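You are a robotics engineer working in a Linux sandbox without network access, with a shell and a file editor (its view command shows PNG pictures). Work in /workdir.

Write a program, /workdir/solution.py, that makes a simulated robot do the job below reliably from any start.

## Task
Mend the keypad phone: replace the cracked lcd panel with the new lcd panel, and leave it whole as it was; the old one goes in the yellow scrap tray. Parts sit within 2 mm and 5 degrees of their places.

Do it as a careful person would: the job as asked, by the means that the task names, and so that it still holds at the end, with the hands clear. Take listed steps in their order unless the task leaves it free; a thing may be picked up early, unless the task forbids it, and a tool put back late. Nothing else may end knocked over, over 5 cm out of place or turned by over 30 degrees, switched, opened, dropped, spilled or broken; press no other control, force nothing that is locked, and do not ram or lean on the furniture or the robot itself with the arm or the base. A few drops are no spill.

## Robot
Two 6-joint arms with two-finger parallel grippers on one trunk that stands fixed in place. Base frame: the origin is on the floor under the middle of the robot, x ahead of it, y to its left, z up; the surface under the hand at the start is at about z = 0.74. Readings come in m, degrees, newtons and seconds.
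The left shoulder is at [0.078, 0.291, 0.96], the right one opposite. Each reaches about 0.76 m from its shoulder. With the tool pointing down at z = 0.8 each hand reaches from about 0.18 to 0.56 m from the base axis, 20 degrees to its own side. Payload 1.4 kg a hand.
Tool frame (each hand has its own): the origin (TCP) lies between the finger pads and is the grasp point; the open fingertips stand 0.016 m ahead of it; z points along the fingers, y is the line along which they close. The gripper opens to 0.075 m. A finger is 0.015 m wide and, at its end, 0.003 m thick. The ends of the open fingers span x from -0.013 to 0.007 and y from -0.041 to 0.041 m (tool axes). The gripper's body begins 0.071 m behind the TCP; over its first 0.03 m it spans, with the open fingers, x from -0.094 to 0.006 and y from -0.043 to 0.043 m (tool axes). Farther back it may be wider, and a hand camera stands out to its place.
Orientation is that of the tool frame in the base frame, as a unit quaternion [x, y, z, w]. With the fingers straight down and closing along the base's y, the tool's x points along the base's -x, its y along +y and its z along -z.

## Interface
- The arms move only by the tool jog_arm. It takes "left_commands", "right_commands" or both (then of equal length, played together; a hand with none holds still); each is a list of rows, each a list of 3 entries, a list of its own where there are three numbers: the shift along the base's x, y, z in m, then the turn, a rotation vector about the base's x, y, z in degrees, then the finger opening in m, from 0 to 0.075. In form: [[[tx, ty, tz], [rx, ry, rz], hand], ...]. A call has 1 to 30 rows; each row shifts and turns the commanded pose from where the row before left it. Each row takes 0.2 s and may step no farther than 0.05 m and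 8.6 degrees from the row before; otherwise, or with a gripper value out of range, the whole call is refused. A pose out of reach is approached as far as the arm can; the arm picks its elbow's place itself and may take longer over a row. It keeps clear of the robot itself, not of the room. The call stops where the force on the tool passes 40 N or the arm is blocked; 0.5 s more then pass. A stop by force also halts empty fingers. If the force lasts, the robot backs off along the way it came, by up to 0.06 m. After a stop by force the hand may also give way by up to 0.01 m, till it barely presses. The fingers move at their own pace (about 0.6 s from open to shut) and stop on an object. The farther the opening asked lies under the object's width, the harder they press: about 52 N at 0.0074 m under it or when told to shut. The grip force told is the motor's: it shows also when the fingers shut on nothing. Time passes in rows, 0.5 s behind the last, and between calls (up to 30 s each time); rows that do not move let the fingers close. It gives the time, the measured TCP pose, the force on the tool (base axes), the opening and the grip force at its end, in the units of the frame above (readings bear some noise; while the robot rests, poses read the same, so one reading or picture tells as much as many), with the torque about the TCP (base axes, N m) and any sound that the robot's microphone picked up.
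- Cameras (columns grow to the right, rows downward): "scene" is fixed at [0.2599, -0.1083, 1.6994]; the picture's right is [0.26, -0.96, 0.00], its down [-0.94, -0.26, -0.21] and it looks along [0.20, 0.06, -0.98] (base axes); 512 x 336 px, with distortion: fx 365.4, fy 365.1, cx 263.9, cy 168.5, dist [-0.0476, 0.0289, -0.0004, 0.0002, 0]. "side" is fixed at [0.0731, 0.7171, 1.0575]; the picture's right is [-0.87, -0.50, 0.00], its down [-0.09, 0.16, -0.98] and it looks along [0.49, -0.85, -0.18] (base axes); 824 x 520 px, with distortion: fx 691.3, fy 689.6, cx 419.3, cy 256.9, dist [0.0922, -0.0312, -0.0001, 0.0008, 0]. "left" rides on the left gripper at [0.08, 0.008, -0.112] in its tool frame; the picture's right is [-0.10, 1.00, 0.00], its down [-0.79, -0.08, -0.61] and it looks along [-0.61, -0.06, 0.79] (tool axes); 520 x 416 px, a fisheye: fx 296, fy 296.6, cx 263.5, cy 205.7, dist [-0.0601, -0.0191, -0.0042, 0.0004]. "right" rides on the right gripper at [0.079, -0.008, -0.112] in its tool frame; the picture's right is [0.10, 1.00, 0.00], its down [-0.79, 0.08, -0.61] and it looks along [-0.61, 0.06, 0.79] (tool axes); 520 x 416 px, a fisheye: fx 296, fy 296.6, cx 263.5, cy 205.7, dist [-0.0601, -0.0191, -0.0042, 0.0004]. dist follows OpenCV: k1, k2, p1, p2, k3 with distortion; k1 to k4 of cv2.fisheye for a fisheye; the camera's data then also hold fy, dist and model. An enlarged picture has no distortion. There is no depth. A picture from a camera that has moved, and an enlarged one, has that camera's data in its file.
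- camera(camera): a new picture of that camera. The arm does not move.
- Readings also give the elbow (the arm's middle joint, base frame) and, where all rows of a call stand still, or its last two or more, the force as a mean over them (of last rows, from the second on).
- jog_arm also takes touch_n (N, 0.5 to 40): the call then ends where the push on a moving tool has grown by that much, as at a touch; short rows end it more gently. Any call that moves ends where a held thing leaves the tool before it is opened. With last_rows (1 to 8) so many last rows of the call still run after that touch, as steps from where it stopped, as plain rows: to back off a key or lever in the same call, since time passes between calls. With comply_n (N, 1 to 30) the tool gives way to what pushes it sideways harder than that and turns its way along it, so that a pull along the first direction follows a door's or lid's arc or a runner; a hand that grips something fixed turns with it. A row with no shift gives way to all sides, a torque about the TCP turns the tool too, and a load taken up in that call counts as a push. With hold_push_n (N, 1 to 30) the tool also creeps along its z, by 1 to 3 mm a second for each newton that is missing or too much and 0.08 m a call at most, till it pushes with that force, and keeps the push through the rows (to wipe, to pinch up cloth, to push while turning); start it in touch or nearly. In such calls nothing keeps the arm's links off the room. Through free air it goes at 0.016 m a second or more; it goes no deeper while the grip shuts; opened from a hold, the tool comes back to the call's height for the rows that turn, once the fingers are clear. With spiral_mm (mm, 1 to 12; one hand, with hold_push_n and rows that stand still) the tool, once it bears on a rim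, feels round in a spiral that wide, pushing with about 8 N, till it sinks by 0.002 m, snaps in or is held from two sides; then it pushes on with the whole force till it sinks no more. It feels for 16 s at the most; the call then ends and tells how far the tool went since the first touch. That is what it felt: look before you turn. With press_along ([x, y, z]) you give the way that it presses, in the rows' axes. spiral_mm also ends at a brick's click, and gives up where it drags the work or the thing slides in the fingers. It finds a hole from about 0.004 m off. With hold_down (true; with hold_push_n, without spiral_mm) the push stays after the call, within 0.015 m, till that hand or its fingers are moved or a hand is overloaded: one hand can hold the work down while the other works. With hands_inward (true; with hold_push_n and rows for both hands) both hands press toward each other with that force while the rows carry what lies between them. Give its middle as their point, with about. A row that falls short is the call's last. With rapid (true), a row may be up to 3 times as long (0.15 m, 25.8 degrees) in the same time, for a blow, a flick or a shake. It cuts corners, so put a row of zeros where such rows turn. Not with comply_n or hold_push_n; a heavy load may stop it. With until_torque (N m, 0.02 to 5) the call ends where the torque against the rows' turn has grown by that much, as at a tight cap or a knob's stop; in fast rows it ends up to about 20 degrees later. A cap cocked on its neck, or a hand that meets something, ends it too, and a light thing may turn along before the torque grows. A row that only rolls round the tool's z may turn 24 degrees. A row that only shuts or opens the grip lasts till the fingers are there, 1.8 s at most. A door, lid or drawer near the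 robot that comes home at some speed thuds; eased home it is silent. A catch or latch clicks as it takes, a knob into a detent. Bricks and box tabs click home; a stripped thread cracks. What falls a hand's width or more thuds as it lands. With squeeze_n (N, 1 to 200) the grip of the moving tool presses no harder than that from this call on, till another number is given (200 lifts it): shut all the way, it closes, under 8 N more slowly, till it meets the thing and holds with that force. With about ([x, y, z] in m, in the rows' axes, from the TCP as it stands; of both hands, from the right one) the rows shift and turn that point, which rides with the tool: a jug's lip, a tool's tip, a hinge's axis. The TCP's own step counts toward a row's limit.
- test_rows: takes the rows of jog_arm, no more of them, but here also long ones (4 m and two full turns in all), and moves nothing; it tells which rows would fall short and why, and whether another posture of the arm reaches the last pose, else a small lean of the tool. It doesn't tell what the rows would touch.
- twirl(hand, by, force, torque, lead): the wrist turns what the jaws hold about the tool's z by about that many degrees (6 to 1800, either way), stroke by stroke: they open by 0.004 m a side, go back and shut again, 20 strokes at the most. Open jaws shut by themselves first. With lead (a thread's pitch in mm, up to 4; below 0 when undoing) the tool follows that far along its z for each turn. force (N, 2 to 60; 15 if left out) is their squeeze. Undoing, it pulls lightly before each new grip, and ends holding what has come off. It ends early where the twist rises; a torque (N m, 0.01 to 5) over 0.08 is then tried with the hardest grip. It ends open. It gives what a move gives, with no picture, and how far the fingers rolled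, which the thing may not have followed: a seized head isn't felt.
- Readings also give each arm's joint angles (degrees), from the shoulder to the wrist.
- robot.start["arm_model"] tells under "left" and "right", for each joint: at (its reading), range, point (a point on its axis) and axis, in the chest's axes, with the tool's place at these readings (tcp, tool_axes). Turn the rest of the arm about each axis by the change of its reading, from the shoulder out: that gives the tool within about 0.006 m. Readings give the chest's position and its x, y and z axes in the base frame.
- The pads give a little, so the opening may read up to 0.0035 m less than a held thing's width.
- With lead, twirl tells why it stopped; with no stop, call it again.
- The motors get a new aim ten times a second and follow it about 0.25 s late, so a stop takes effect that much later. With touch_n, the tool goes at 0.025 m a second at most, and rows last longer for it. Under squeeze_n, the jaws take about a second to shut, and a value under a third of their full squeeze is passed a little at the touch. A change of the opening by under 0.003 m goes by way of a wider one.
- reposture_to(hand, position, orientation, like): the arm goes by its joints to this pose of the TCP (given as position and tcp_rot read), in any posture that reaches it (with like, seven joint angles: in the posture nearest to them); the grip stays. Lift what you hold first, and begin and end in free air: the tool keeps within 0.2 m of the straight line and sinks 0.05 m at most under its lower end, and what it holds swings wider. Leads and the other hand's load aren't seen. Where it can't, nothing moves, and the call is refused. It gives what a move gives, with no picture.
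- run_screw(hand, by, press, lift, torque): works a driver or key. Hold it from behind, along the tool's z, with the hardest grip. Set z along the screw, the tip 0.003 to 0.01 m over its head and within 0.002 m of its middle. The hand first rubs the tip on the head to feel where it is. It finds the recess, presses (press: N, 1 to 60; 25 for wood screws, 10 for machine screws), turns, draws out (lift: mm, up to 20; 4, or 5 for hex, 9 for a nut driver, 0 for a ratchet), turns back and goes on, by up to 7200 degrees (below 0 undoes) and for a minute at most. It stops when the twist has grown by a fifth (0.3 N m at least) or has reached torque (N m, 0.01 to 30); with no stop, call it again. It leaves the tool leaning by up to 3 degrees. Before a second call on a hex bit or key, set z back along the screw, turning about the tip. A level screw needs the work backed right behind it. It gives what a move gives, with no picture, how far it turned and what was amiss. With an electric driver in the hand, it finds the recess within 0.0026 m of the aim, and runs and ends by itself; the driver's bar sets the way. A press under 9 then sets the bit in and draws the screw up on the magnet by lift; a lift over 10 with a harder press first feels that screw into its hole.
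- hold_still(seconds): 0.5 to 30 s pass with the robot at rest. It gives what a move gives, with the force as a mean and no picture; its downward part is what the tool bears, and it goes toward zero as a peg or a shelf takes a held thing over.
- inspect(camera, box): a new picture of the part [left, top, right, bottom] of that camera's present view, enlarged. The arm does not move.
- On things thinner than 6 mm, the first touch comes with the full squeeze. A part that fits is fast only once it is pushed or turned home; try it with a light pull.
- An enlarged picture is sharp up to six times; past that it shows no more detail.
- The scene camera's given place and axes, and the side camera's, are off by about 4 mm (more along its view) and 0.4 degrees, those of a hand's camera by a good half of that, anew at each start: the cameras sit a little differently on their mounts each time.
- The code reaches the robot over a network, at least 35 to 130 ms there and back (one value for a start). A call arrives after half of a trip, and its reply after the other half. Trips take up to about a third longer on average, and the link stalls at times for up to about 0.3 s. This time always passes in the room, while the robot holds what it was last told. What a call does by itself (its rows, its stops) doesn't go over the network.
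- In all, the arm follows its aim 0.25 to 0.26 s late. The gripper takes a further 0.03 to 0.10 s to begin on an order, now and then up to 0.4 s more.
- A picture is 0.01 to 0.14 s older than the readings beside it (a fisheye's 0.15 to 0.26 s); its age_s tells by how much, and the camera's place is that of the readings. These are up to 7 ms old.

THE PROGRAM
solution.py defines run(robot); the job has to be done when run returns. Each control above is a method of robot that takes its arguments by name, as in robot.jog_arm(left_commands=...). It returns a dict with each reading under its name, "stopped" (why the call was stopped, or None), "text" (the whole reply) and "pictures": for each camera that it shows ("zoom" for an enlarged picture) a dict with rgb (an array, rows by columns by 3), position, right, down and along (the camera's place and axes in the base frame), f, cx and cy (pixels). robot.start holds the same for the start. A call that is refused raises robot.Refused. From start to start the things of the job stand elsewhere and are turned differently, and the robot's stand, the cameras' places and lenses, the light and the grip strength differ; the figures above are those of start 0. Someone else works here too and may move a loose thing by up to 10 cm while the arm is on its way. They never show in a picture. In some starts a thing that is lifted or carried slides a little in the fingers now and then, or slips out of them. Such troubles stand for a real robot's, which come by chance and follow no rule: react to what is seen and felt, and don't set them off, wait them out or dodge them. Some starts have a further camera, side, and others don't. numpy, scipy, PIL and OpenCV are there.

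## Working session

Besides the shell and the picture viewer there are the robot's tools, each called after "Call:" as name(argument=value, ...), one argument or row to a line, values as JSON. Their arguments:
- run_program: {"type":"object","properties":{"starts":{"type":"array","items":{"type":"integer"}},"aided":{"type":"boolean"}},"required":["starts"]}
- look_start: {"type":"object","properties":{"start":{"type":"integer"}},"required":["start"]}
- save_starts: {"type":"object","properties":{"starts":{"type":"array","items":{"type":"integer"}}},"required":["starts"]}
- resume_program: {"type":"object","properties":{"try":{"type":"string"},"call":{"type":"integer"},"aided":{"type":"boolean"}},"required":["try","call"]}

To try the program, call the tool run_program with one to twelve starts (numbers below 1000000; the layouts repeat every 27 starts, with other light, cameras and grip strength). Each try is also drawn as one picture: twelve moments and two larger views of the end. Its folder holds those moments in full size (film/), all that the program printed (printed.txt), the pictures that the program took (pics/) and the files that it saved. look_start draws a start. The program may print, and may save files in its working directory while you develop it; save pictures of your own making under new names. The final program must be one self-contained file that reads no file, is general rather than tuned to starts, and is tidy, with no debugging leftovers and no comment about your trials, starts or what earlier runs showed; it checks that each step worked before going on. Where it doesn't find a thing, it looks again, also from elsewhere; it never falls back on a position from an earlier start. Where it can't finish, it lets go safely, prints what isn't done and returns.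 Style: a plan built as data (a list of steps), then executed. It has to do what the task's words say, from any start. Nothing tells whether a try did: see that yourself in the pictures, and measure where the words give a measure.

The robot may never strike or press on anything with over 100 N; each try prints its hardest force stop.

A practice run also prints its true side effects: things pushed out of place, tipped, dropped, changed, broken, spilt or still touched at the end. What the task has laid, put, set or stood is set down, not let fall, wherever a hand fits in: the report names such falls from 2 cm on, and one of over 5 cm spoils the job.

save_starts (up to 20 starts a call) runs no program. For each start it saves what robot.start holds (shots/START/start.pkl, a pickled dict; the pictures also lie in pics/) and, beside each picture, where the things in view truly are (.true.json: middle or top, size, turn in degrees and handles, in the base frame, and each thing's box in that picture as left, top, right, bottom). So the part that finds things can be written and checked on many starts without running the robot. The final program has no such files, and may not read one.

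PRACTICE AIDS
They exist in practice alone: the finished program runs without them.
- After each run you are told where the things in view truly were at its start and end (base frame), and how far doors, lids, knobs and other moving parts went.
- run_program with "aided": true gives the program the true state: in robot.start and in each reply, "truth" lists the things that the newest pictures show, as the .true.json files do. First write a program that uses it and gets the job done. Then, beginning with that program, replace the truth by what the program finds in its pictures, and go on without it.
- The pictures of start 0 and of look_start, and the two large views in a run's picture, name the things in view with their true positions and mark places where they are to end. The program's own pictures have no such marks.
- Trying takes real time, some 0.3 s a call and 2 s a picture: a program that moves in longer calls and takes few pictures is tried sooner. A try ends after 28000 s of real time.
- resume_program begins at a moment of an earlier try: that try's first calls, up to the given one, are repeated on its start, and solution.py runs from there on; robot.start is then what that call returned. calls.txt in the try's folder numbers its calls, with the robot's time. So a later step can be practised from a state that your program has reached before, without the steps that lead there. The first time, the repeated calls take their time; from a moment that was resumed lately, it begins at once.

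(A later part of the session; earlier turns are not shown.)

View /workdir/runs/003_start0/z_card.png

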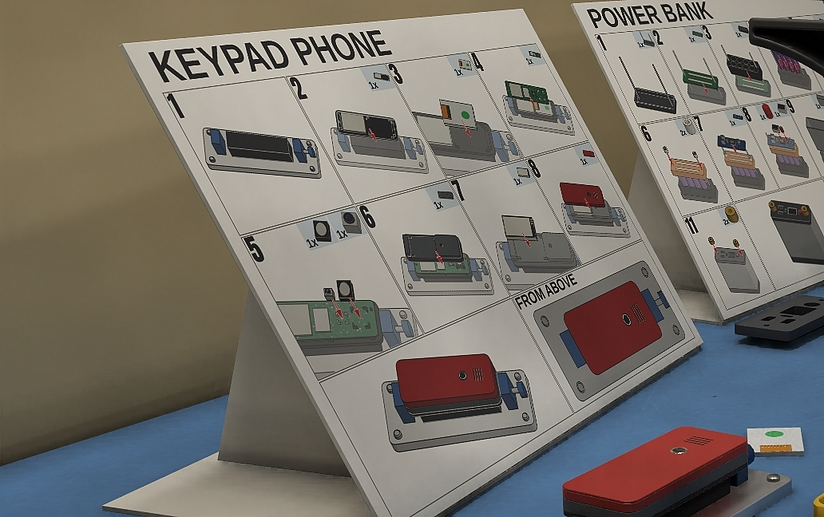

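View /workdir/runs/003_start0/z_card1.png

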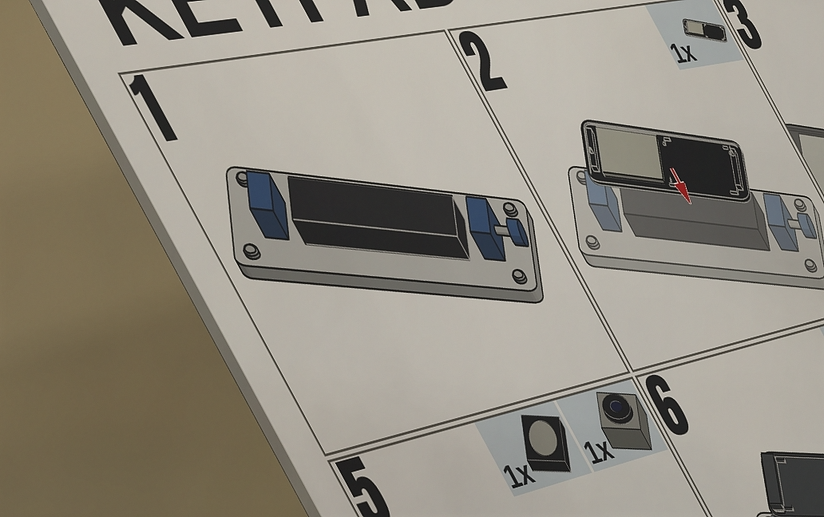

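View /workdir/runs/003_start0/z_card2.png

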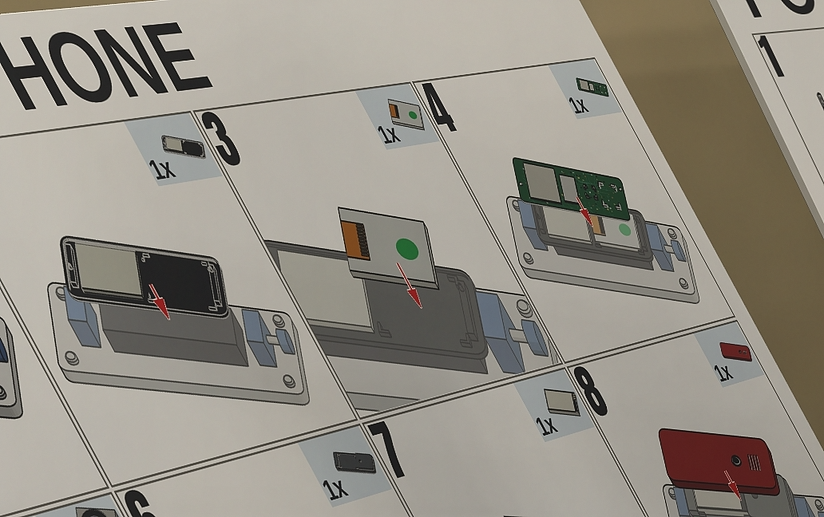

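View /workdir/runs/003_start0/z_card3.png

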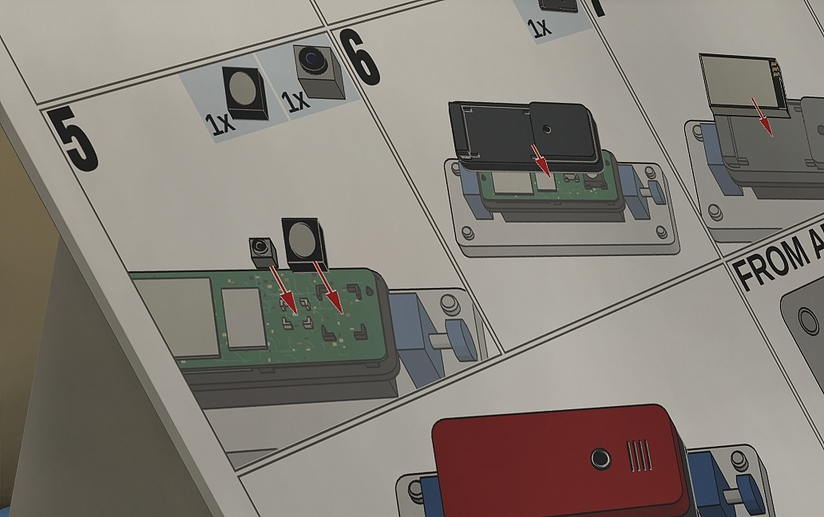

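View /workdir/runs/003_start0/z_phone.png

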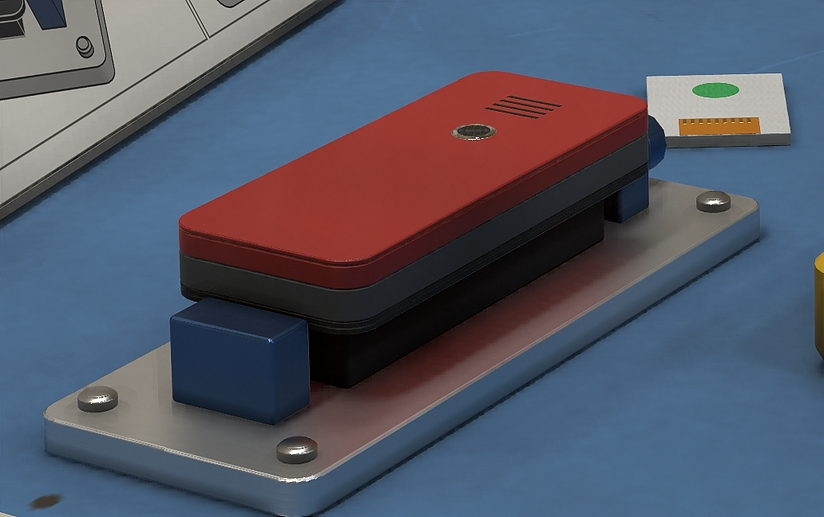

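View /workdir/runs/003_start0/z_scard.png

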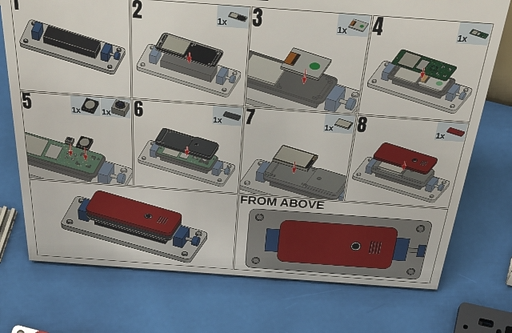

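View /workdir/runs/003_start0/z_lcd.png

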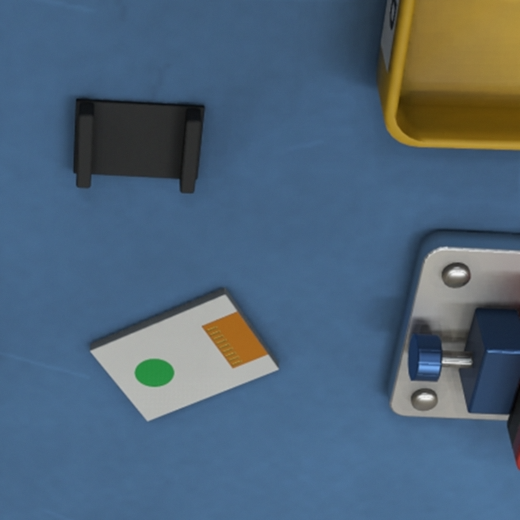

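View /workdir/runs/003_start0/film.png

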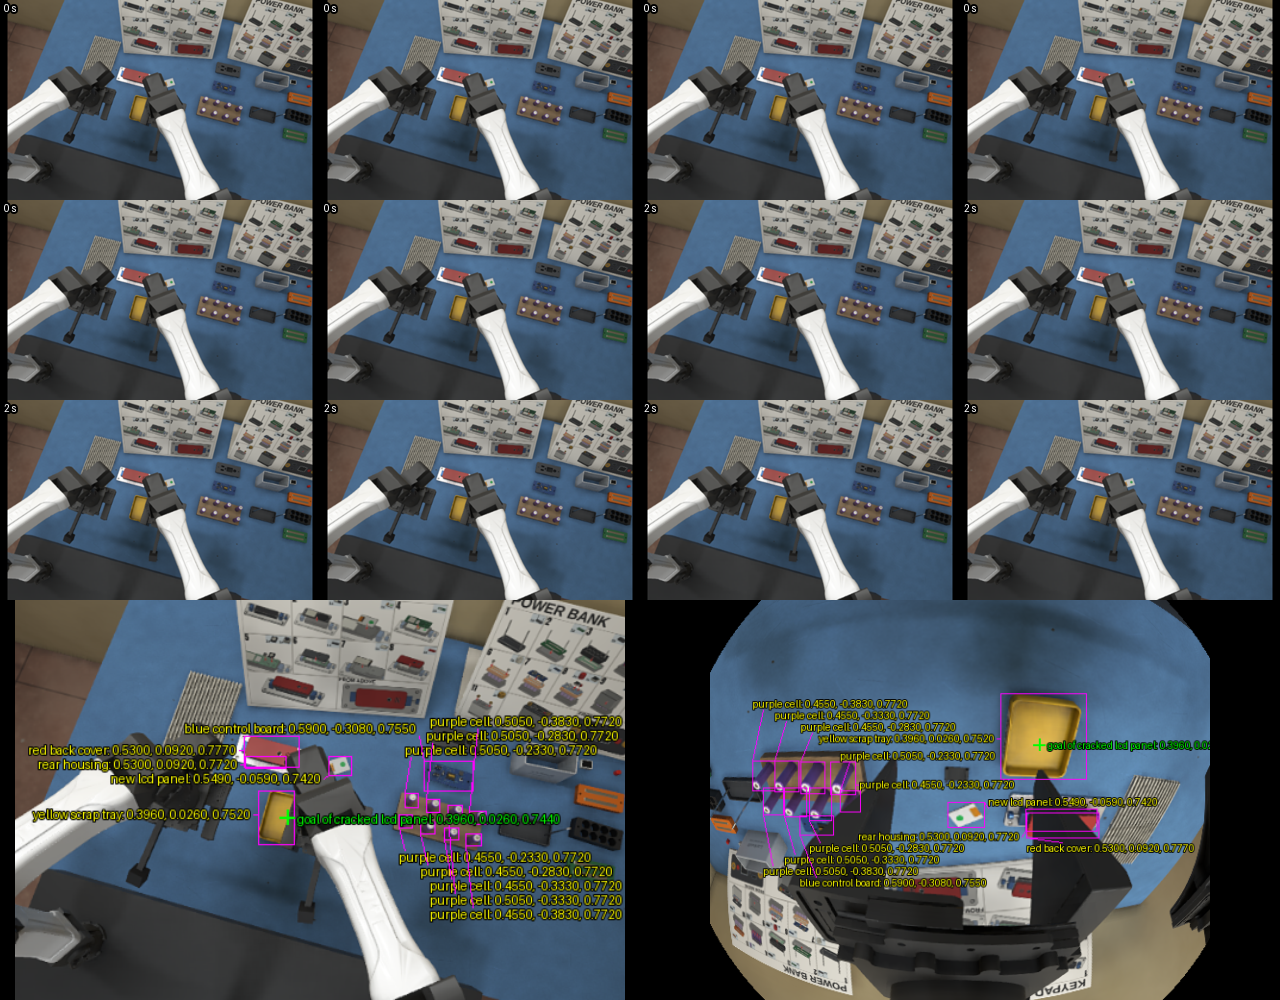

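```bash
cd /workdir; cat > mont.py <<'E'
import sys,pickle,numpy as np,cv2
def mont(ims,cols,scale=1.0):
    h=max(i.shape[0] for i in ims); w=max(i.shape[1] for i in ims)
    rows=(len(ims)+cols-1)//cols
    M=np.zeros((rows*h,cols*w,3),np.uint8)
    for k,i in enumerate(ims):
        M[k//cols*h:k//cols*h+i.shape[0],k%cols*w:k%cols*w+i.shape[1]]=i
    if scale!=1: M=cv2.resize(M,None,fx=scale,fy=scale,interpolation=cv2.INTER_AREA if scale<1 else cv2.INTER_CUBIC)
    return M
if __name__=='__main__':
    out=sys.argv[1]; cols=int(sys.argv[2]); sc=float(sys.argv[3])
    ims=[]
    for f in sys.argv[4:]:
        i=cv2.imread(f); cv2.putText(i,f[-28:],(3,14),0,0.45,(0,255,255),1); ims.append(i)
    cv2.imwrite(out,mont(ims,cols,sc))
E
mkdir -p v; python3 mont.py v/m1.jpg 3 1 shots/{1,2,3,4,5,6,7,9,10}/pics/000_scene.png
```

```text
(no output)
```

View /workdir/v/m1.jpg

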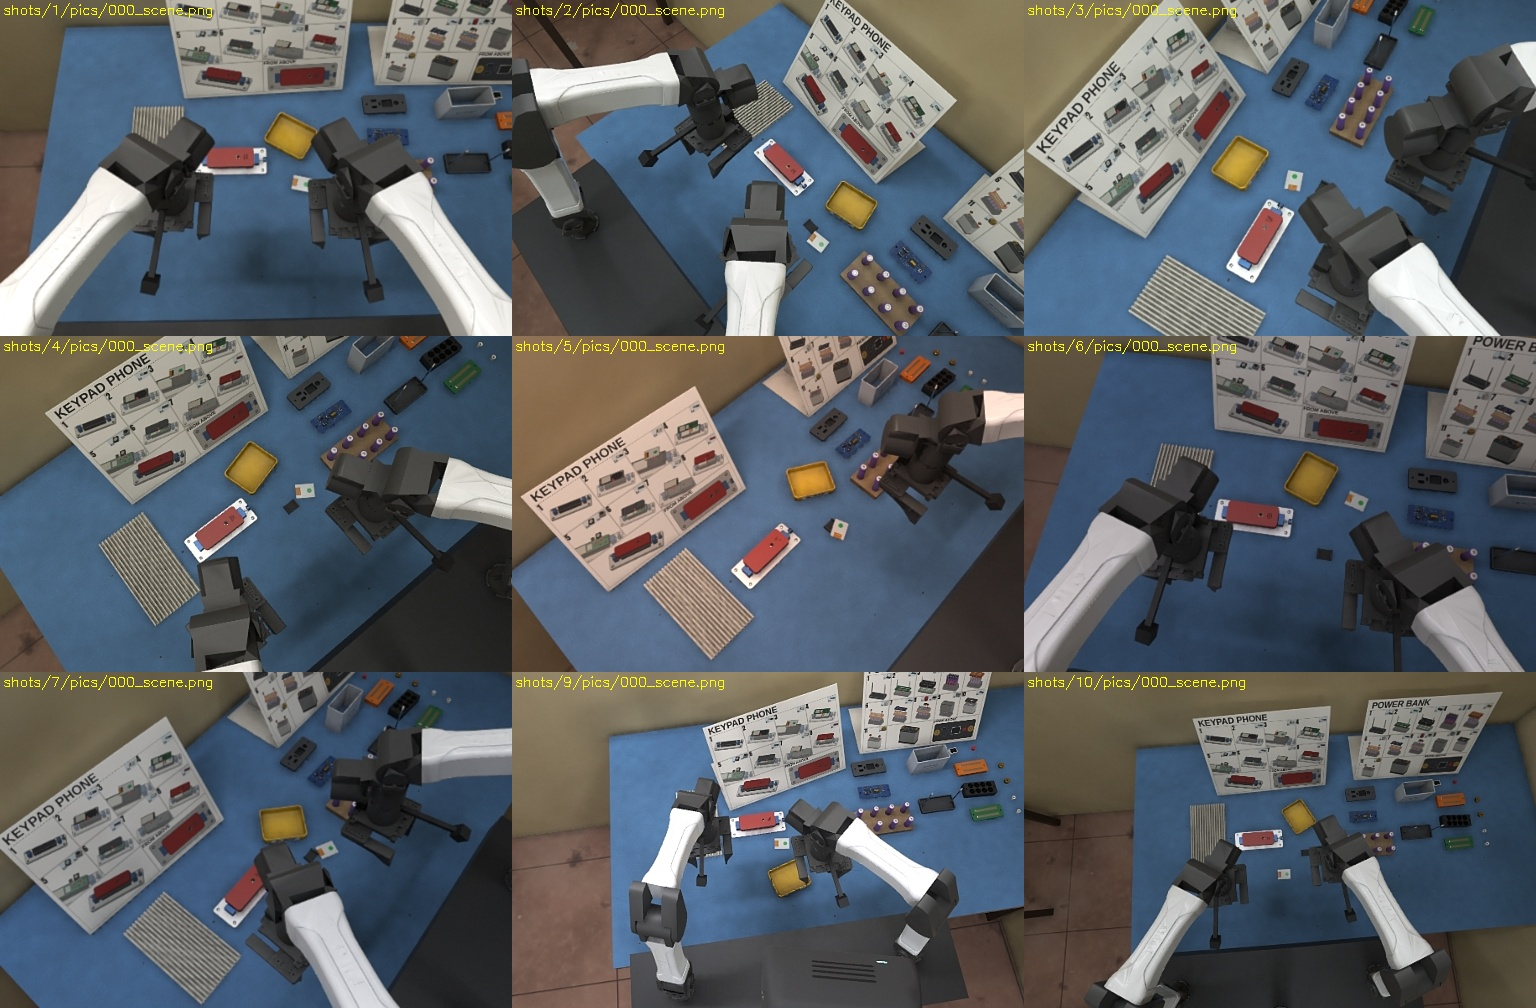

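```bash
cd /workdir; mkdir -p dev; cat > dev/kin.py <<'E'
import numpy as np
from scipy.spatial.transform import Rotation as Rot
def rv(v): return Rot.from_rotvec(np.asarray(v,float)).as_matrix()
def logr(R): return Rot.from_matrix(R).as_rotvec()
def T(R=None,p=(0,0,0)):
    M=np.eye(4)
    if R is not None: M[:3,:3]=R
    M[:3,3]=p
    return M
def inv(M): return T(M[:3,:3].T,-M[:3,:3].T@M[:3,3])
def rx(d): return rv([np.radians(d),0,0])
def ry(d): return rv([0,np.radians(d),0])
def rz(d): return rv([0,0,np.radians(d)])
DOWN=np.diag([-1.,1,-1])
def toolR(az,lean=0):
    "tool x points along azimuth az (deg); lean tips the fingers toward that azimuth"
    return rz(az-180)@DOWN@ry(lean)
J=[0,1,3,4,5,6]
class Chain:
    def __init__(s,start,side):
        m=start['arm_model'][side]
        C=T(np.array(start['chest axes']).T,start['chest position'])
        s.at=np.radians(np.array(m['at'])[J]); s.rng=np.radians(np.array(m['range'])[J])
        s.pt=np.array(m['point'])[J]@C[:3,:3].T+C[:3,3]
        s.ax=np.array(m['axis'])[J]@C[:3,:3].T; s.ax/=np.linalg.norm(s.ax,axis=1)[:,None]
        U,_,V=np.linalg.svd(np.array(m['tool_axes']).T)
        s.M=C@T(U@V,m['tcp'])
    def fk(s,q,jac=False):
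        G=np.eye(4); P=[];A=[]
        for p,a,d in zip(s.pt,s.ax,q-s.at):
            P.append(G[:3,:3]@p+G[:3,3]);A.append(G[:3,:3]@a)
            R=rv(a*d); G=G@T(R,p-R@p)
        G=G@s.M
        if not jac: return G
        P=np.array(P);A=np.array(A)
        return G,np.vstack([np.cross(A,G[:3,3]-P).T,A.T])
    def ik(s,M,q=None):
        q=s.at.copy() if q is None else q.copy()
        for i in range(80):
            G,Jc=s.fk(q,True)
            e=np.r_[M[:3,3]-G[:3,3],logr(M[:3,:3]@G[:3,:3].T)]
            if np.abs(e).max()<1e-5: break
            W=np.array([1,1,1,.3,.3,.3])
            Jw=Jc*W[:,None]
            d=np.linalg.solve(Jw.T@Jw+1e-4*np.eye(6),Jw.T@(e*W))
            d*=min(1,0.3/np.abs(d).max())
            q=np.clip(q+d,s.rng[:,0],s.rng[:,1])
        return q,np.linalg.norm(e[:3])+0.3*np.linalg.norm(e[3:])
E
cat > dev/t1.py <<'E'
import pickle,sys; sys.path.insert(0,'/workdir/dev')
from kin import *
np.set_printoptions(precision=1,suppress=True,linewidth=150)
d=pickle.load(open('/workdir/shots/0/start.pkl','rb'))
L=Chain(d,'left');R=Chain(d,'right')
for y in (0.017,0.067,0.117,0.2,0.3):
  for z in (0.78,0.84):
    for lean in (0,10,20,30):
        q,e=L.ik(T(toolR(270,lean),[0.53,y,z]))
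        print('L',y,z,lean,np.degrees(q),round(e*1000,1))
for y in (0.017,0.067,0.117):
    for lean in (10,20,30,40):
        q,e=R.ik(T(toolR(90,lean),[0.53,y,0.79]))
        print('R',y,lean,np.degrees(q),round(e*1000,1))
E
python3 dev/t1.py
```

```text
L 0.017 0.78 0 [ 26.9  75.1  30.5  74.5  90.  117. ] 0.0
L 0.017 0.78 10 [ 24.1  67.   48.8  60.   80.9 114.5] 0.0
L 0.017 0.78 20 [ 21.5  63.7  59.1  49.6  71.4 112.7] 0.0
L 0.017 0.78 30 [ 19.   62.7  66.   40.7  61.8 111.7] 0.0
L 0.017 0.84 0 [ 26.9  73.9  19.2  86.5  90.  117. ] 31.2
L 0.017 0.84 10 [ 24.1  64.1  40.9  70.9  80.9 114.5] 0.0
L 0.017 0.84 20 [ 21.5  59.   54.2  59.2  71.4 112.7] 0.0
L 0.017 0.84 30 [ 19.   56.8  63.   49.5  61.8 111.7] 0.0
L 0.067 0.78 0 [ 21.9  65.1  50.3  64.6  90.  111.9] 0.0
L 0.067 0.78 10 [ 18.9  61.5  59.8  55.4  80.5 109.2] 0.0
L 0.067 0.78 20 [ 16.   60.   66.4  47.9  70.8 107. ] 0.0
L 0.067 0.78 30 [ 13.4  60.2  70.9  41.3  60.9 105.4] 0.0
L 0.067 0.84 0 [ 21.9  62.5  41.5  75.9  90.  111.9] 0.0
L 0.067 0.84 10 [ 18.9  57.4  53.8  65.6  80.5 109.2] 0.0
L 0.067 0.84 20 [ 16.   54.8  62.   57.4  70.8 107. ] 0.0
L 0.067 0.84 30 [ 13.4  54.1  68.   50.3  60.9 105.4] 0.0
L 0.117 0.78 0 [ 16.5  59.9  60.5  59.6  90.  106.5] 0.0
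L 0.117 0.78 10 [ 13.3  58.1  66.5  53.1  80.3 103.5] 0.0
L 0.117 0.78 20 [ 10.2  57.9  70.6  47.8  70.3 100.9] 0.0
L 0.117 0.78 30 [ 7.5 59.1 73.1 43.6 60.3 98.6] 0.0
L 0.117 0.84 0 [ 16.5  56.1  53.7  70.1  90.  106.5] 0.0
L 0.117 0.84 10 [ 13.3  53.4  61.1  63.1  80.3 103.5] 0.0
L 0.117 0.84 20 [ 10.2  52.4  66.5  57.4  70.3 100.9] 0.0
L 0.117 0.84 30 [ 7.5 52.9 70.3 52.6 60.3 98.6] 0.0
L 0.2 0.78 0 [ 6.8 55.4 69.1 55.5 90.  96.8] 0.0
L 0.2 0.78 10 [ 3.4 55.6 71.2 52.6 80.  93.4] 0.0
L 0.2 0.78 20 [ 0.2 57.2 71.9 50.8 70.  90.2] 0.0
L 0.2 0.78 30 [-2.6 59.9 71.3 50.3 60.  87. ] 0.0
L 0.2 0.84 0 [ 6.8 51.  63.2 65.8 90.  96.8] 0.0
L 0.2 0.84 10 [ 3.4 50.7 66.1 62.6 80.  93.4] 0.0
L 0.2 0.84 20 [ 0.2 51.7 67.9 60.4 70.  90.2] 0.0
L 0.2 0.84 30 [-2.6 53.8 68.4 59.3 60.  87. ] 0.0
L 0.3 0.78 0 [-5.4 55.1 69.7 55.2 90.  84.7] 0.0
L 0.3 0.78 10 [-8.7 57.5 67.7 56.4 80.1 81.1] 0.0
L 0.3 0.78 20 [-11.8  61.1  64.3  58.9  70.4  77.5] 0.0
L 0.3 0.78 30 [-14.5  66.   59.2  63.   61.   73.4] 0.0
L 0.3 0.84 0 [-5.4 50.7 63.8 65.5 90.  84.7] 0.0
L 0.3 0.84 10 [-8.7 52.7 62.4 66.4 80.1 81.1] 0.0
L 0.3 0.84 20 [-11.8  56.   59.8  68.5  70.4  77.5] 0.0
L 0.3 0.84 30 [-14.5  60.5  55.9  71.9  61.   73.4] 0.0
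R 0.017 10 [ 27.5  72.9  34.8  67.6  81.1 117.9] 0.0
R 0.017 20 [ 25.   66.6  51.   53.7  71.9 116.4] 0.0
R 0.017 30 [ 22.6  64.2  60.6  42.7  62.5 115.7] 0.0
R 0.017 40 [ 20.6  63.9  67.2  32.5  53.  116.1] 0.0
R 0.067 10 [ 32.1  87.1   6.6  80.4  81.6 118. ] 41.8
R 0.067 20 [ 29.8  76.5  31.3  62.   72.7 118. ] 19.9
R 0.067 30 [ 27.6  70.   49.1  45.9  63.7 118. ] 18.7
R 0.067 40 [ 25.7  68.1  59.1  32.9  54.6 118. ] 24.9
R 0.117 10 [ 36.3  81.1  19.5  71.8  82.1 118. ] 91.2
R 0.117 20 [ 34.2  91.1   2.   74.4  73.7 118. ] 64.2
R 0.117 30 [ 32.2  82.3  24.4  56.2  65.  118. ] 47.8
R 0.117 40 [ 30.4  74.7  45.8  36.5  56.3 118. ] 56.7
```

```bash
cd /workdir; cat > dev/lab.py <<'E'
import pickle,sys,numpy as np
from kin import *
from PIL import Image
np.set_printoptions(precision=4,suppress=True,linewidth=170)
def pose(r,s): return T(Rot.from_quat(r[s+'_tcp_rot']).as_matrix(),r[s+'_position'])
class Lab:
    def __init__(s,robot):
        s.r=robot; s.last=robot.start; s.log=[]
        s.cmd={h:pose(s.last,h) for h in ('left','right')}
        s.w={h:0.075 for h in ('left','right')}
    def rec(s,tag,r):
        s.last=r
        s.log.append((tag,r,{h:m.copy() for h,m in s.cmd.items()}))
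        return r
    def save(s):
        pickle.dump((s.r.start,s.log),open('log.pkl','wb'))
    def show(s,h,tag=''):
        r=s.last; P=pose(r,h); C=s.cmd[h]
        print(tag,'t',r['time'],'p',np.array(r[h+'_position']),'e',np.round((P[:3,3]-C[:3,3])*1e3,1),np.round(np.degrees(logr(P[:3,:3]@C[:3,:3].T)),2),'F',r[h+'_contact_force'],'w',r[h+'_gripper_width'],r[h+'_grip_force'],r['stopped'] or '',r.get('sound',''))
    def rows(s,h,M,w,step=0.02,ang=6):
        C=s.cmd[h]; d=M[:3,3]-C[:3,3]; a=np.degrees(logr(M[:3,:3]@C[:3,:3].T))
        n=max(1,int(np.ceil(max(np.linalg.norm(d)/step,np.linalg.norm(a)/ang))))
        return [[(d/n).tolist(),(a/n).tolist(),w]]*n
    def go(s,h,M,w=None,step=0.02,ang=6,tag='go',wait=0,**kw):
        if w is not None: s.w[h]=w
        rows=s.rows(h,M,s.w[h],step,ang)+[[[0,0,0],[0,0,0],s.w[h]]]*wait
        s.cmd[h]=M.copy()
        for i in range(0,len(rows),30):
            r=s.rec(tag,s.r.jog_arm(**{h+'_commands':rows[i:i+30]},**kw))
            if r['stopped']: break
        s.show(h,tag)
        return r
    def by(s,h,d=(0,0,0),a=(0,0,0),**kw):
        C=s.cmd[h]
        return s.go(h,T(rv(np.radians(a))@C[:3,:3],C[:3,3]+d),**kw)
    def pic(s,cam,tag,box=None):
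        r=s.r.camera(camera=cam) if box is None else s.r.inspect(camera=cam,box=[int(b) for b in box])
        s.rec(tag,r)
        p=r['pictures'][cam if box is None else 'zoom']
        Image.fromarray(p['rgb']).save(tag+'.png')
        return p
E
cat > solution.py <<'E'
import sys; sys.path.insert(0,'/workdir/dev')
from lab import *
def run(robot):
    L=Lab(robot)
    y0=0.092
    r=L.go('left',T(toolR(270,15),[0.53,y0,0.88]))
    print(r['text']); print(list(r), list(r.get('pictures',{})))
    L.by('left',wait=2)
    L.pic('left','a0')
    L.pic('left','a1',[150,80,380,310])
    L.by('left',(0,0,-0.06))
    L.pic('left','b0')
    L.pic('left','b1',[130,40,400,310])
    for ax in range(3):
        for k in range(6):
            d=np.zeros(3); d[ax]=0.001
            L.by('left',d,tag=f'+{ax}')
        for k in range(8):
            d=np.zeros(3); d[ax]=-0.001
            L.by('left',d,tag=f'-{ax}')
    print(L.last['text'])
    L.save()
E
```

```text
(no output)
```

Call:
run_program(
  starts=[0],
)

```text
start 0: the program ran to its end; ended at 41 s after 49 calls; force stops 0; side effects: none; picture: runs/004_start0/film.png
truly, at the start (base frame, m): new lcd panel middle [0.549, -0.059, 0.742], turned -57.0 degrees; front housing middle [0.53, 0.092, 0.768], turned -90.0 degrees; rear housing middle [0.53, 0.092, 0.772], turned -90.0 degrees; red back cover middle [0.53, 0.092, 0.777], turned -90.0 degrees; scrap tray top [0.396, 0.026, 0.744], turned 2.0 degrees; yellow scrap tray middle [0.396, 0.026, 0.752], turned 2.0 degrees; purple cell middle [0.455, -0.233, 0.772], turned 98.0 degrees; purple cell middle [0.505, -0.233, 0.772], turned -90.0 degrees; purple cell middle [0.455, -0.283, 0.772], turned 145.0 degrees; purple cell middle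 [0.505, -0.283, 0.772], turned -43.0 degrees; purple cell middle [0.455, -0.333, 0.772], turned -168.0 degrees; purple cell middle [0.505, -0.333, 0.772], turned 4.0 degrees; purple cell middle [0.455, -0.383, 0.772], turned -121.0 degrees; purple cell middle [0.505, -0.383, 0.772], turned 51.0 degrees; blue control board middle [0.59, -0.308, 0.755], turned -92.0 degrees
truly, at the end (base frame, m): new lcd panel middle [0.549, -0.059, 0.742], turned -57.0 degrees; front housing middle [0.53, 0.092, 0.768], turned -90.0 degrees; rear housing middle [0.53, 0.092, 0.772], turned -90.0 degrees; red back cover middle [0.53, 0.092, 0.777], turned -90.0 degrees; scrap tray top [0.396, 0.026, 0.744], turned 2.0 degrees; yellow scrap tray middle [0.396, 0.026, 0.752], turned 2.0 degrees; leaflet middle [0.769, -0.001, 0.873], turned -79.0 degrees; purple cell middle [0.455, -0.233, 0.772], turned 98.0 degrees; purple cell middle [0.505, -0.233, 0.772], turned -90.0 degrees; purple cell middle [0.455, -0.283, 0.772], turned 145.0 degrees; purple cell middle [0.505, -0.283, 0.772], turned -43.0 degrees; purple cell middle [0.455, -0.333, 0.772], turned -168.0 degrees; purple cell middle [0.505, -0.333, 0.772], turned 4.0 degrees; purple cell middle [0.455, -0.383, 0.772], turned -121.0 degrees; purple cell middle [0.505, -0.383, 0.772], turned 51.0 degrees; blue control board middle [0.59, -0.308, 0.755], turned -92.0 degrees
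 0.0949 0.8119] e [-3.9  3.9 -8.1] [ 1.1   1.01 -0.38] F [0.7, 0.6, 0.1] w 0.075 0.0  
-1 t 29.4 p [0.5239 0.0941 0.812 ] e [-4.1  4.1 -8. ] [ 1.1   1.01 -0.38] F [0.2, -0.1, 0.3] w 0.075 0.0  
+2 t 30.2 p [0.5241 0.0944 0.812 ] e [-3.9  4.4 -9. ] [ 1.11  1.02 -0.3 ] F [-1.9, 0.4, -0.5] w 0.075 0.1  
+2 t 30.9 p [0.524  0.094  0.8122] e [-4.   4.  -9.8] [ 1.11  1.02 -0.3 ] F [-1.4, -0.9, -0.3] w 0.075 0.1  
+2 t 31.7 p [0.5241 0.0943 0.8123] e [ -3.9   4.3 -10.7] [ 1.11  1.02 -0.3 ] F [-1.5, 0.4, -0.8] w 0.075 0.1  
+2 t 32.6 p [0.5241 0.0943 0.8126] e [ -3.9   4.3 -11.4] [ 1.11  1.02 -0.3 ] F [0.1, -0.1, -0.3] w 0.075 0.0  
+2 t 33.4 p [0.5241 0.0943 0.8127] e [ -3.9   4.3 -12.3] [ 1.11  1.02 -0.3 ] F [-0.5, 0.3, -0.6] w 0.075 0.1  
+2 t 34.2 p [0.5241 0.0942 0.8129] e [ -3.9   4.2 -13.1] [ 1.11  1.02 -0.3 ] F [-1.2, -0.6, -0.6] w 0.075 0.0  
-2 t 35.0 p [0.5242 0.0942 0.8129] e [ -3.8   4.2 -12.1] [ 1.11  1.02 -0.3 ] F [-1.4, 0.2, -1.6] w 0.075 0.1  
-2 t 35.8 p [0.5243 0.0939 0.813 ] e [ -3.7   3.9 -11. ] [ 1.11  1.02 -0.3 ] F [1.7, 0.6, -1.2] w 0.075 0.0  
-2 t 36.6 p [0.5243 0.0938 0.813 ] e [ -3.7   3.8 -10. ] [ 1.11  0.86 -0.28] F [1.3, 0.3, 0.0] w 0.075 0.0  
-2 t 37.4 p [0.5245 0.0936 0.813 ] e [-3.5  3.6 -9. ] [ 1.11  0.86 -0.28] F [2.1, -0.4, -0.1] w 0.075 0.1  
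-2 t 38.2 p [0.5246 0.0936 0.813 ] e [-3.4  3.6 -8. ] [ 1.11  0.86 -0.28] F [1.1, -0.3, -0.2] w 0.075 0.1  
-2 t 39.0 p [0.5246 0.0935 0.813 ] e [-3.4  3.5 -7. ] [ 1.11  0.86 -0.28] F [2.4, 0.4, -0.1] w 0.075 0.1  
-2 t 39.8 p [0.5246 0.0935 0.813 ] e [-3.4  3.5 -6. ] [ 1.11  0.86 -0.28] F [0.7, -0.8, -0.3] w 0.075 0.1  
-2 t 40.5 p [0.5248 0.0939 0.8129] e [-3.2  3.9 -5.1] [ 1.11  0.86 -0.28] F [0.0, -0.8, 0.5] w 0.075 0.0  
time: 40.5
left_position: [0.5248, 0.0939, 0.8129]
left_tcp_rot: [-0.701, 0.703, -0.08, -0.091]
left_contact_force: [0.0, -0.8, 0.5]
left_moment: [0.05, 0.03, -0.04]
left_gripper_width: 0.075
left_grip_force: 0.0
left_joint angles: [14.8, 55.6, 0.0, 64.6, 57.1, 76.3, 105.0]
left_elbow: [0.2873, 0.2386, 1.1082]
right_position: [0.3215, -0.0845, 0.9616]
right_tcp_rot: [-0.008, 1.0, 0.0, 0.002]
right_contact_force: [0.3, -1.0, -0.1]
right_moment: [0.05, 0.02, 0.0]
right_gripper_width: 0.0745
right_grip_force: 0.0
right_joint angles: [35.3, 22.6, 0.0, 81.5, 75.7, 90.1, 34.4]
right_elbow: [0.1608, -0.2332, 1.2053]
left joints allow a turn about the tool's z of: [80.0, -10.0]
chest position: [0.0, 0.0, 0.96]
chest axes: [[1.0, 0.0, 0.0], [0.0, 1.0, 0.0], [0.0, 0.0, 1.0]]
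```

```bash
cd /workdir/runs/004_start0; head -75 printed.txt | cut -c1-330; python3 ../../mont.py ../../v/m.jpg 2 1.3 a0.png a1.png b0.png b1.png
```

```text
go t 3.8 p [0.5221 0.0932 0.8831] e [-7.9  1.2  3.1] [ 1.1  -0.34 -2.  ] F [-5.3, 1.4, -1.2] w 0.075 0.1  
time: 3.8
left_position: [0.5221, 0.0932, 0.8831]
left_tcp_rot: [-0.689, 0.714, -0.086, -0.085]
left_contact_force: [-5.3, 1.4, -1.2]
left_moment: [0.03, -0.01, -0.03]
left_gripper_width: 0.075
left_grip_force: 0.1
left_joint angles: [15.0, 50.8, 0.0, 57.4, 68.4, 76.5, 103.4]
left_elbow: [0.2753, 0.2449, 1.1282]
right_position: [0.3215, -0.0844, 0.9616]
right_tcp_rot: [-0.008, 1.0, 0.0, 0.002]
right_contact_force: [-0.6, 0.2, -0.2]
right_moment: [0.02, 0.03, 0.01]
right_gripper_width: 0.0745
right_grip_force: 0.0
right_joint angles: [35.4, 22.6, 0.0, 81.5, 75.7, 90.1, 34.4]
right_elbow: [0.1608, -0.2332, 1.2053]
left joints allow a turn about the tool's z of: [50.0, -10.0]
chest position: [0.0, 0.0, 0.96]
chest axes: [[1.0, 0.0, 0.0], [0.0, 1.0, 0.0], [0.0, 0.0, 1.0]]
['stopped', 'text', 'time', 'left_position', 'left_tcp_rot', 'left_contact_force', 'left_moment', 'left_gripper_width', 'left_grip_force', 'left_joint angles', 'left_elbow', 'right_position', 'right_tcp_rot', 'right_contact_force', 'right_moment', 'right_gripper_width', 'right_grip_force', 'right_joint angles', 'right_elbow', "l
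go t 5.0 p [0.5236 0.0928 0.8836] e [-6.4  0.8  3.6] [ 1.03 -0.11 -0.8 ] F [-6.2, 0.4, -1.0] w 0.075 0.1  
go t 6.6 p [0.5277 0.0915 0.8299] e [-2.3 -0.5  9.9] [ 0.86 -0.42 -0.68] F [0.3, -1.1, 0.7] w 0.075 0.1  
+0 t 7.8 p [0.5309 0.0907 0.8299] e [-0.1 -1.3  9.9] [ 0.62 -1.16 -0.75] F [-3.7, -0.2, 0.6] w 0.075 0.2  
+0 t 8.6 p [0.5305 0.0911 0.8278] e [-1.5 -0.9  7.8] [ 0.7  -0.9  -0.62] F [-4.8, 0.1, 0.2] w 0.075 0.0  
+0 t 9.3 p [0.5303 0.0911 0.8268] e [-2.7 -0.9  6.8] [ 0.7  -0.74 -0.64] F [-5.8, 1.4, 0.0] w 0.075 0.1  
+0 t 10.1 p [0.5315 0.0909 0.8267] e [-2.5 -1.1  6.7] [ 0.62 -0.98 -0.61] F [-5.5, 1.4, 0.1] w 0.075 0.1  
+0 t 10.9 p [0.5353 0.0907 0.8273] e [ 0.3 -1.3  7.3] [ 0.61 -1.47 -0.62] F [-5.4, 0.7, 1.2] w 0.075 0.1  
+0 t 11.9 p [0.537  0.0906 0.8268] e [ 1.  -1.4  6.8] [ 0.54 -1.54 -0.53] F [-5.9, 1.5, -0.1] w 0.075 0.1  
-0 t 12.7 p [0.5369 0.0906 0.8267] e [ 1.9 -1.4  6.7] [ 0.62 -1.46 -0.54] F [-4.1, 0.9, 0.4] w 0.075 0.2  
-0 t 13.4 p [0.5371 0.0907 0.8268] e [ 3.1 -1.3  6.8] [ 0.54 -1.54 -0.53] F [-2.1, 0.4, 0.0] w 0.075 0.1  
-0 t 14.2 p [0.5368 0.0908 0.8265] e [ 3.8 -1.2  6.5] [ 0.62 -1.46 -0.54] F [2.1, -1.3, 0.2] w 0.075 0.0  
-0 t 15.0 p [0.5354 0.091  0.825 ] e [ 3.4 -1.   5. ] [ 0.53 -1.21 -0.49] F [1.7, -0.9, 1.4] w 0.075 0.1  
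-0 t 15.8 p [0.5326 0.0917 0.8222] e [ 1.6 -0.3  2.2] [ 0.78 -0.64 -0.49] F [3.5, -0.6, 1.0] w 0.075 0.1  
-0 t 16.7 p [0.5305 0.0922 0.82  ] e [ 0.5  0.2 -0. ] [ 0.86 -0.07 -0.56] F [3.3, -0.1, 0.5] w 0.075 0.1  
-0 t 17.5 p [0.5288 0.0927 0.818 ] e [-0.2  0.7 -2. ] [ 0.95  0.18 -0.51] F [2.6, -1.7, 0.2] w 0.075 0.1  
-0 t 18.3 p [0.5255 0.0933 0.814 ] e [-2.5  1.3 -6. ] [ 1.1   0.83 -0.52] F [3.3, -0.3, -0.8] w 0.075 0.1  
+1 t 19.1 p [0.5258 0.0937 0.8139] e [-2.2  0.7 -6.1] [ 1.11  0.68 -0.42] F [3.5, -0.7, 0.7] w 0.075 0.0  
+1 t 19.9 p [0.5245 0.0942 0.8124] e [-3.5  0.2 -7.6] [ 1.1   0.83 -0.52] F [3.9, -0.6, -0.9] w 0.075 0.0  
+1 t 20.7 p [0.524  0.0946 0.8119] e [-4.  -0.4 -8.1] [ 1.19  0.92 -0.45] F [4.7, -1.8, 0.1] w 0.075 0.0  
+1 t 21.5 p [0.5242 0.095  0.8119] e [-3.8 -1.  -8.1] [ 1.19  0.92 -0.45] F [3.8, -1.8, -0.2] w 0.075 0.1  
+1 t 22.3 p [0.5243 0.0956 0.8121] e [-3.7 -1.4 -7.9] [ 1.19  0.94 -0.29] F [4.0, -1.5, 0.2] w 0.075 0.1  
+1 t 23.1 p [0.5249 0.0968 0.8118] e [-3.1 -1.2 -8.2] [ 1.19  0.94 -0.29] F [5.0, -0.6, 0.8] w 0.075 0.0  
-1 t 23.9 p [0.5249 0.0968 0.8117] e [-3.1 -0.2 -8.3] [ 1.19  0.94 -0.29] F [4.3, -2.4, -0.5] w 0.075 0.2  
-1 t 24.6 p [0.5248 0.0967 0.8117] e [-3.2  0.7 -8.3] [ 1.19  0.94 -0.29] F [3.0, -1.6, 0.2] w 0.075 0.2  
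-1 t 25.4 p [0.5248 0.0968 0.8118] e [-3.2  1.8 -8.2] [ 1.19  0.96 -0.13] F [2.3, -0.8, 0.3] w 0.075 0.1  
-1 t 26.2 p [0.5246 0.0963 0.8118] e [-3.4  2.3 -8.2] [ 1.11  1.02 -0.3 ] F [1.9, -1.0, -0.2] w 0.075 0.0  
-1 t 27.0 p [0.5245 0.096  0.8117] e [-3.5  3.  -8.3] [ 1.03  0.94 -0.29] F [1.2, 0.1, 0.1] w 0.075 0.1  
-1 t 27.8 p [0.5242 0.0954 0.8119] e [-3.8  3.4 -8.1] [ 1.1   1.01 -0.38] F [0.6, 0.0, 0.1] w 0.075 0.0  
-1 t 28.6 p [0.5241 0.0949 0.8119] e [-3.9  3.9 -8.1] [ 1.1   1.01 -0.38] F [0.7, 0.6, 0.1] w 0.075 0.0  
-1 t 29.4 p [0.5239 0.0941 0.812 ] e [-4.1  4.1 -8. ] [ 1.1   1.01 -0.38] F [0.2, -0.1, 0.3] w 0.075 0.0  
+2 t 30.2 p [0.5241 0.0944 0.812 ] e [-3.9  4.4 -9. ] [ 1.11  1.02 -0.3 ] F [-1.9, 0.4, -0.5] w 0.075 0.1  
+2 t 30.9 p [0.524  0.094  0.8122] e [-4.   4.  -9.8] [ 1.11  1.02 -0.3 ] F [-1.4, -0.9, -0.3] w 0.075 0.1  
+2 t 31.7 p [0.5241 0.0943 0.8123] e [ -3.9   4.3 -10.7] [ 1.11  1.02 -0.3 ] F [-1.5, 0.4, -0.8] w 0.075 0.1  
+2 t 32.6 p [0.5241 0.0943 0.8126] e [ -3.9   4.3 -11.4] [ 1.11  1.02 -0.3 ] F [0.1, -0.1, -0.3] w 0.075 0.0  
+2 t 33.4 p [0.5241 0.0943 0.8127] e [ -3.9   4.3 -12.3] [ 1.11  1.02 -0.3 ] F [-0.5, 0.3, -0.6] w 0.075 0.1  
+2 t 34.2 p [0.5241 0.0942 0.8129] e [ -3.9   4.2 -13.1] [ 1.11  1.02 -0.3 ] F [-1.2, -0.6, -0.6] w 0.075 0.0  
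-2 t 35.0 p [0.5242 0.0942 0.8129] e [ -3.8   4.2 -12.1] [ 1.11  1.02 -0.3 ] F [-1.4, 0.2, -1.6] w 0.075 0.1  
-2 t 35.8 p [0.5243 0.0939 0.813 ] e [ -3.7   3.9 -11. ] [ 1.11  1.02 -0.3 ] F [1.7, 0.6, -1.2] w 0.075 0.0  
-2 t 36.6 p [0.5243 0.0938 0.813 ] e [ -3.7   3.8 -10. ] [ 1.11  0.86 -0.28] F [1.3, 0.3, 0.0] w 0.075 0.0  
-2 t 37.4 p [0.5245 0.0936 0.813 ] e [-3.5  3.6 -9. ] [ 1.11  0.86 -0.28] F [2.1, -0.4, -0.1] w 0.075 0.1  
-2 t 38.2 p [0.5246 0.0936 0.813 ] e [-3.4  3.6 -8. ] [ 1.11  0.86 -0.28] F [1.1, -0.3, -0.2] w 0.075 0.1  
-2 t 39.0 p [0.5246 0.0935 0.813 ] e [-3.4  3.5 -7. ] [ 1.11  0.86 -0.28] F [2.4, 0.4, -0.1] w 0.075 0.1  
-2 t 39.8 p [0.5246 0.0935 0.813 ] e [-3.4  3.5 -6. ] [ 1.11  0.86 -0.28] F [0.7, -0.8, -0.3] w 0.075 0.1  
-2 t 40.5 p [0.5248 0.0939 0.8129] e [-3.2  3.9 -5.1] [ 1.11  0.86 -0.28] F [0.0, -0.8, 0.5] w 0.075 0.0  
time: 40.5
left_position: [0.5248, 0.0939, 0.8129]
left_tcp_rot: [-0.701, 0.703, -0.08, -0.091]
left_contact_force: [0.0, -0.8, 0.5]
left_moment: [0.05, 0.03, -0.04]
left_gripper_width: 0.075
left_grip_force: 0.0
left_joint angles: [14.8, 55.6, 0.0, 64.6, 57.1, 76.3, 105.0]
left_elbow: [0.2873, 0.2386, 1.1082]
```

View /workdir/v/m.jpg

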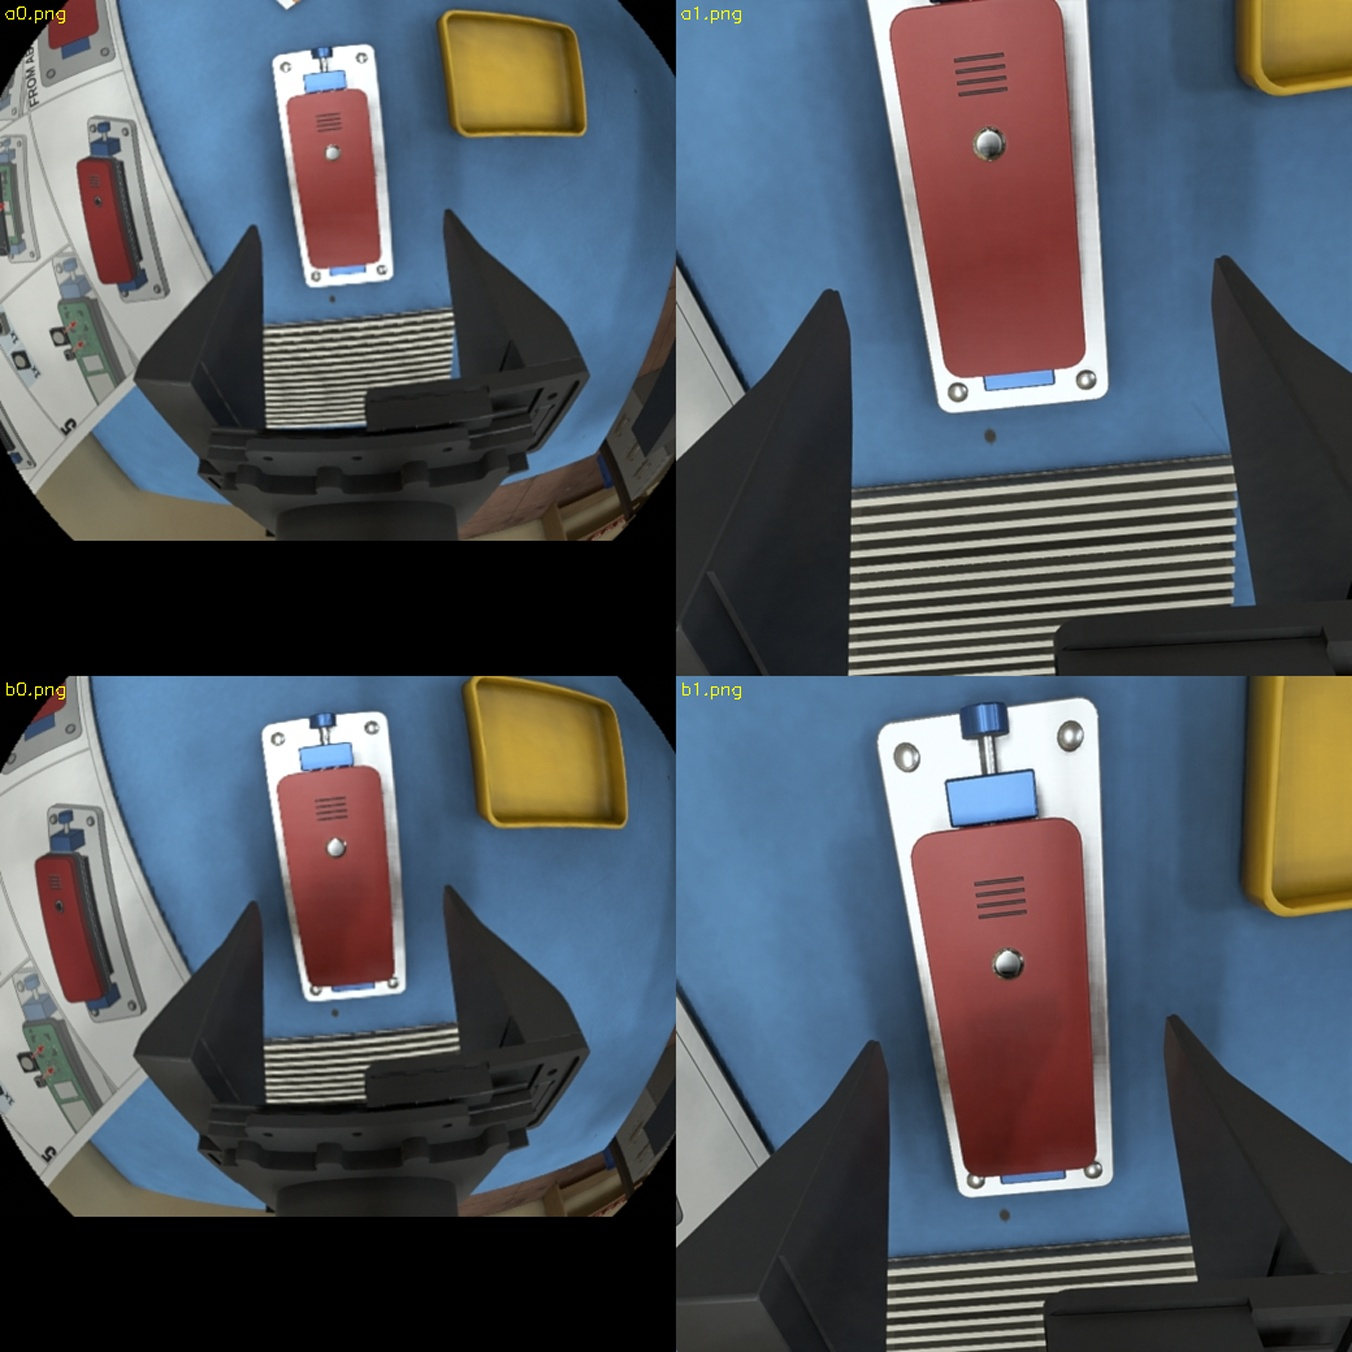

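```bash
cd /workdir; cat > dev/t2.py <<'E'
import pickle,sys; sys.path.insert(0,'/workdir/dev')
from lab import *
np.set_printoptions(precision=2,suppress=True,linewidth=170,floatmode='fixed')
st,log=pickle.load(open(sys.argv[1]+'/log.pkl','rb'))
h='left';C=Chain(st,h)
q0=None
for tag,r,cmd in log:
    q=np.radians(np.array(r[h+'_joint angles'])[J])
    P=pose(r,h); G=C.fk(q)
    qm,_=C.ik(P,q); qc,_=C.ik(cmd[h],q)
    print(tag,r['time'],'fkerr',(G[:3,3]-P[:3,3])*1e3,'qc',np.degrees(qc),'qm-qc',np.degrees(qm-qc), list(r.get('pictures',{})))
E
python3 dev/t2.py runs/004_start0
```

```text
go 3.8 fkerr [-0.28 -0.31 -0.50] qc [ 14.60  52.35  55.54  68.24  75.50 105.10] qm-qc [ 0.38 -1.63  1.89  0.11  1.05 -1.75] []
go 5.0 fkerr [-0.53 -0.30 -0.38] qc [ 14.60  52.35  55.54  68.24  75.50 105.10] qm-qc [ 0.38 -1.55  1.65  0.18  0.99 -0.50] []Traceback (most recent call last):
  File "/workdir/dev/t2.py", line 8, in <module>
    q=np.radians(np.array(r[h+'_joint angles'])[J])
                          ~^^^^^^^^^^^^^^^^^^^
KeyError: 'left_joint angles'
```

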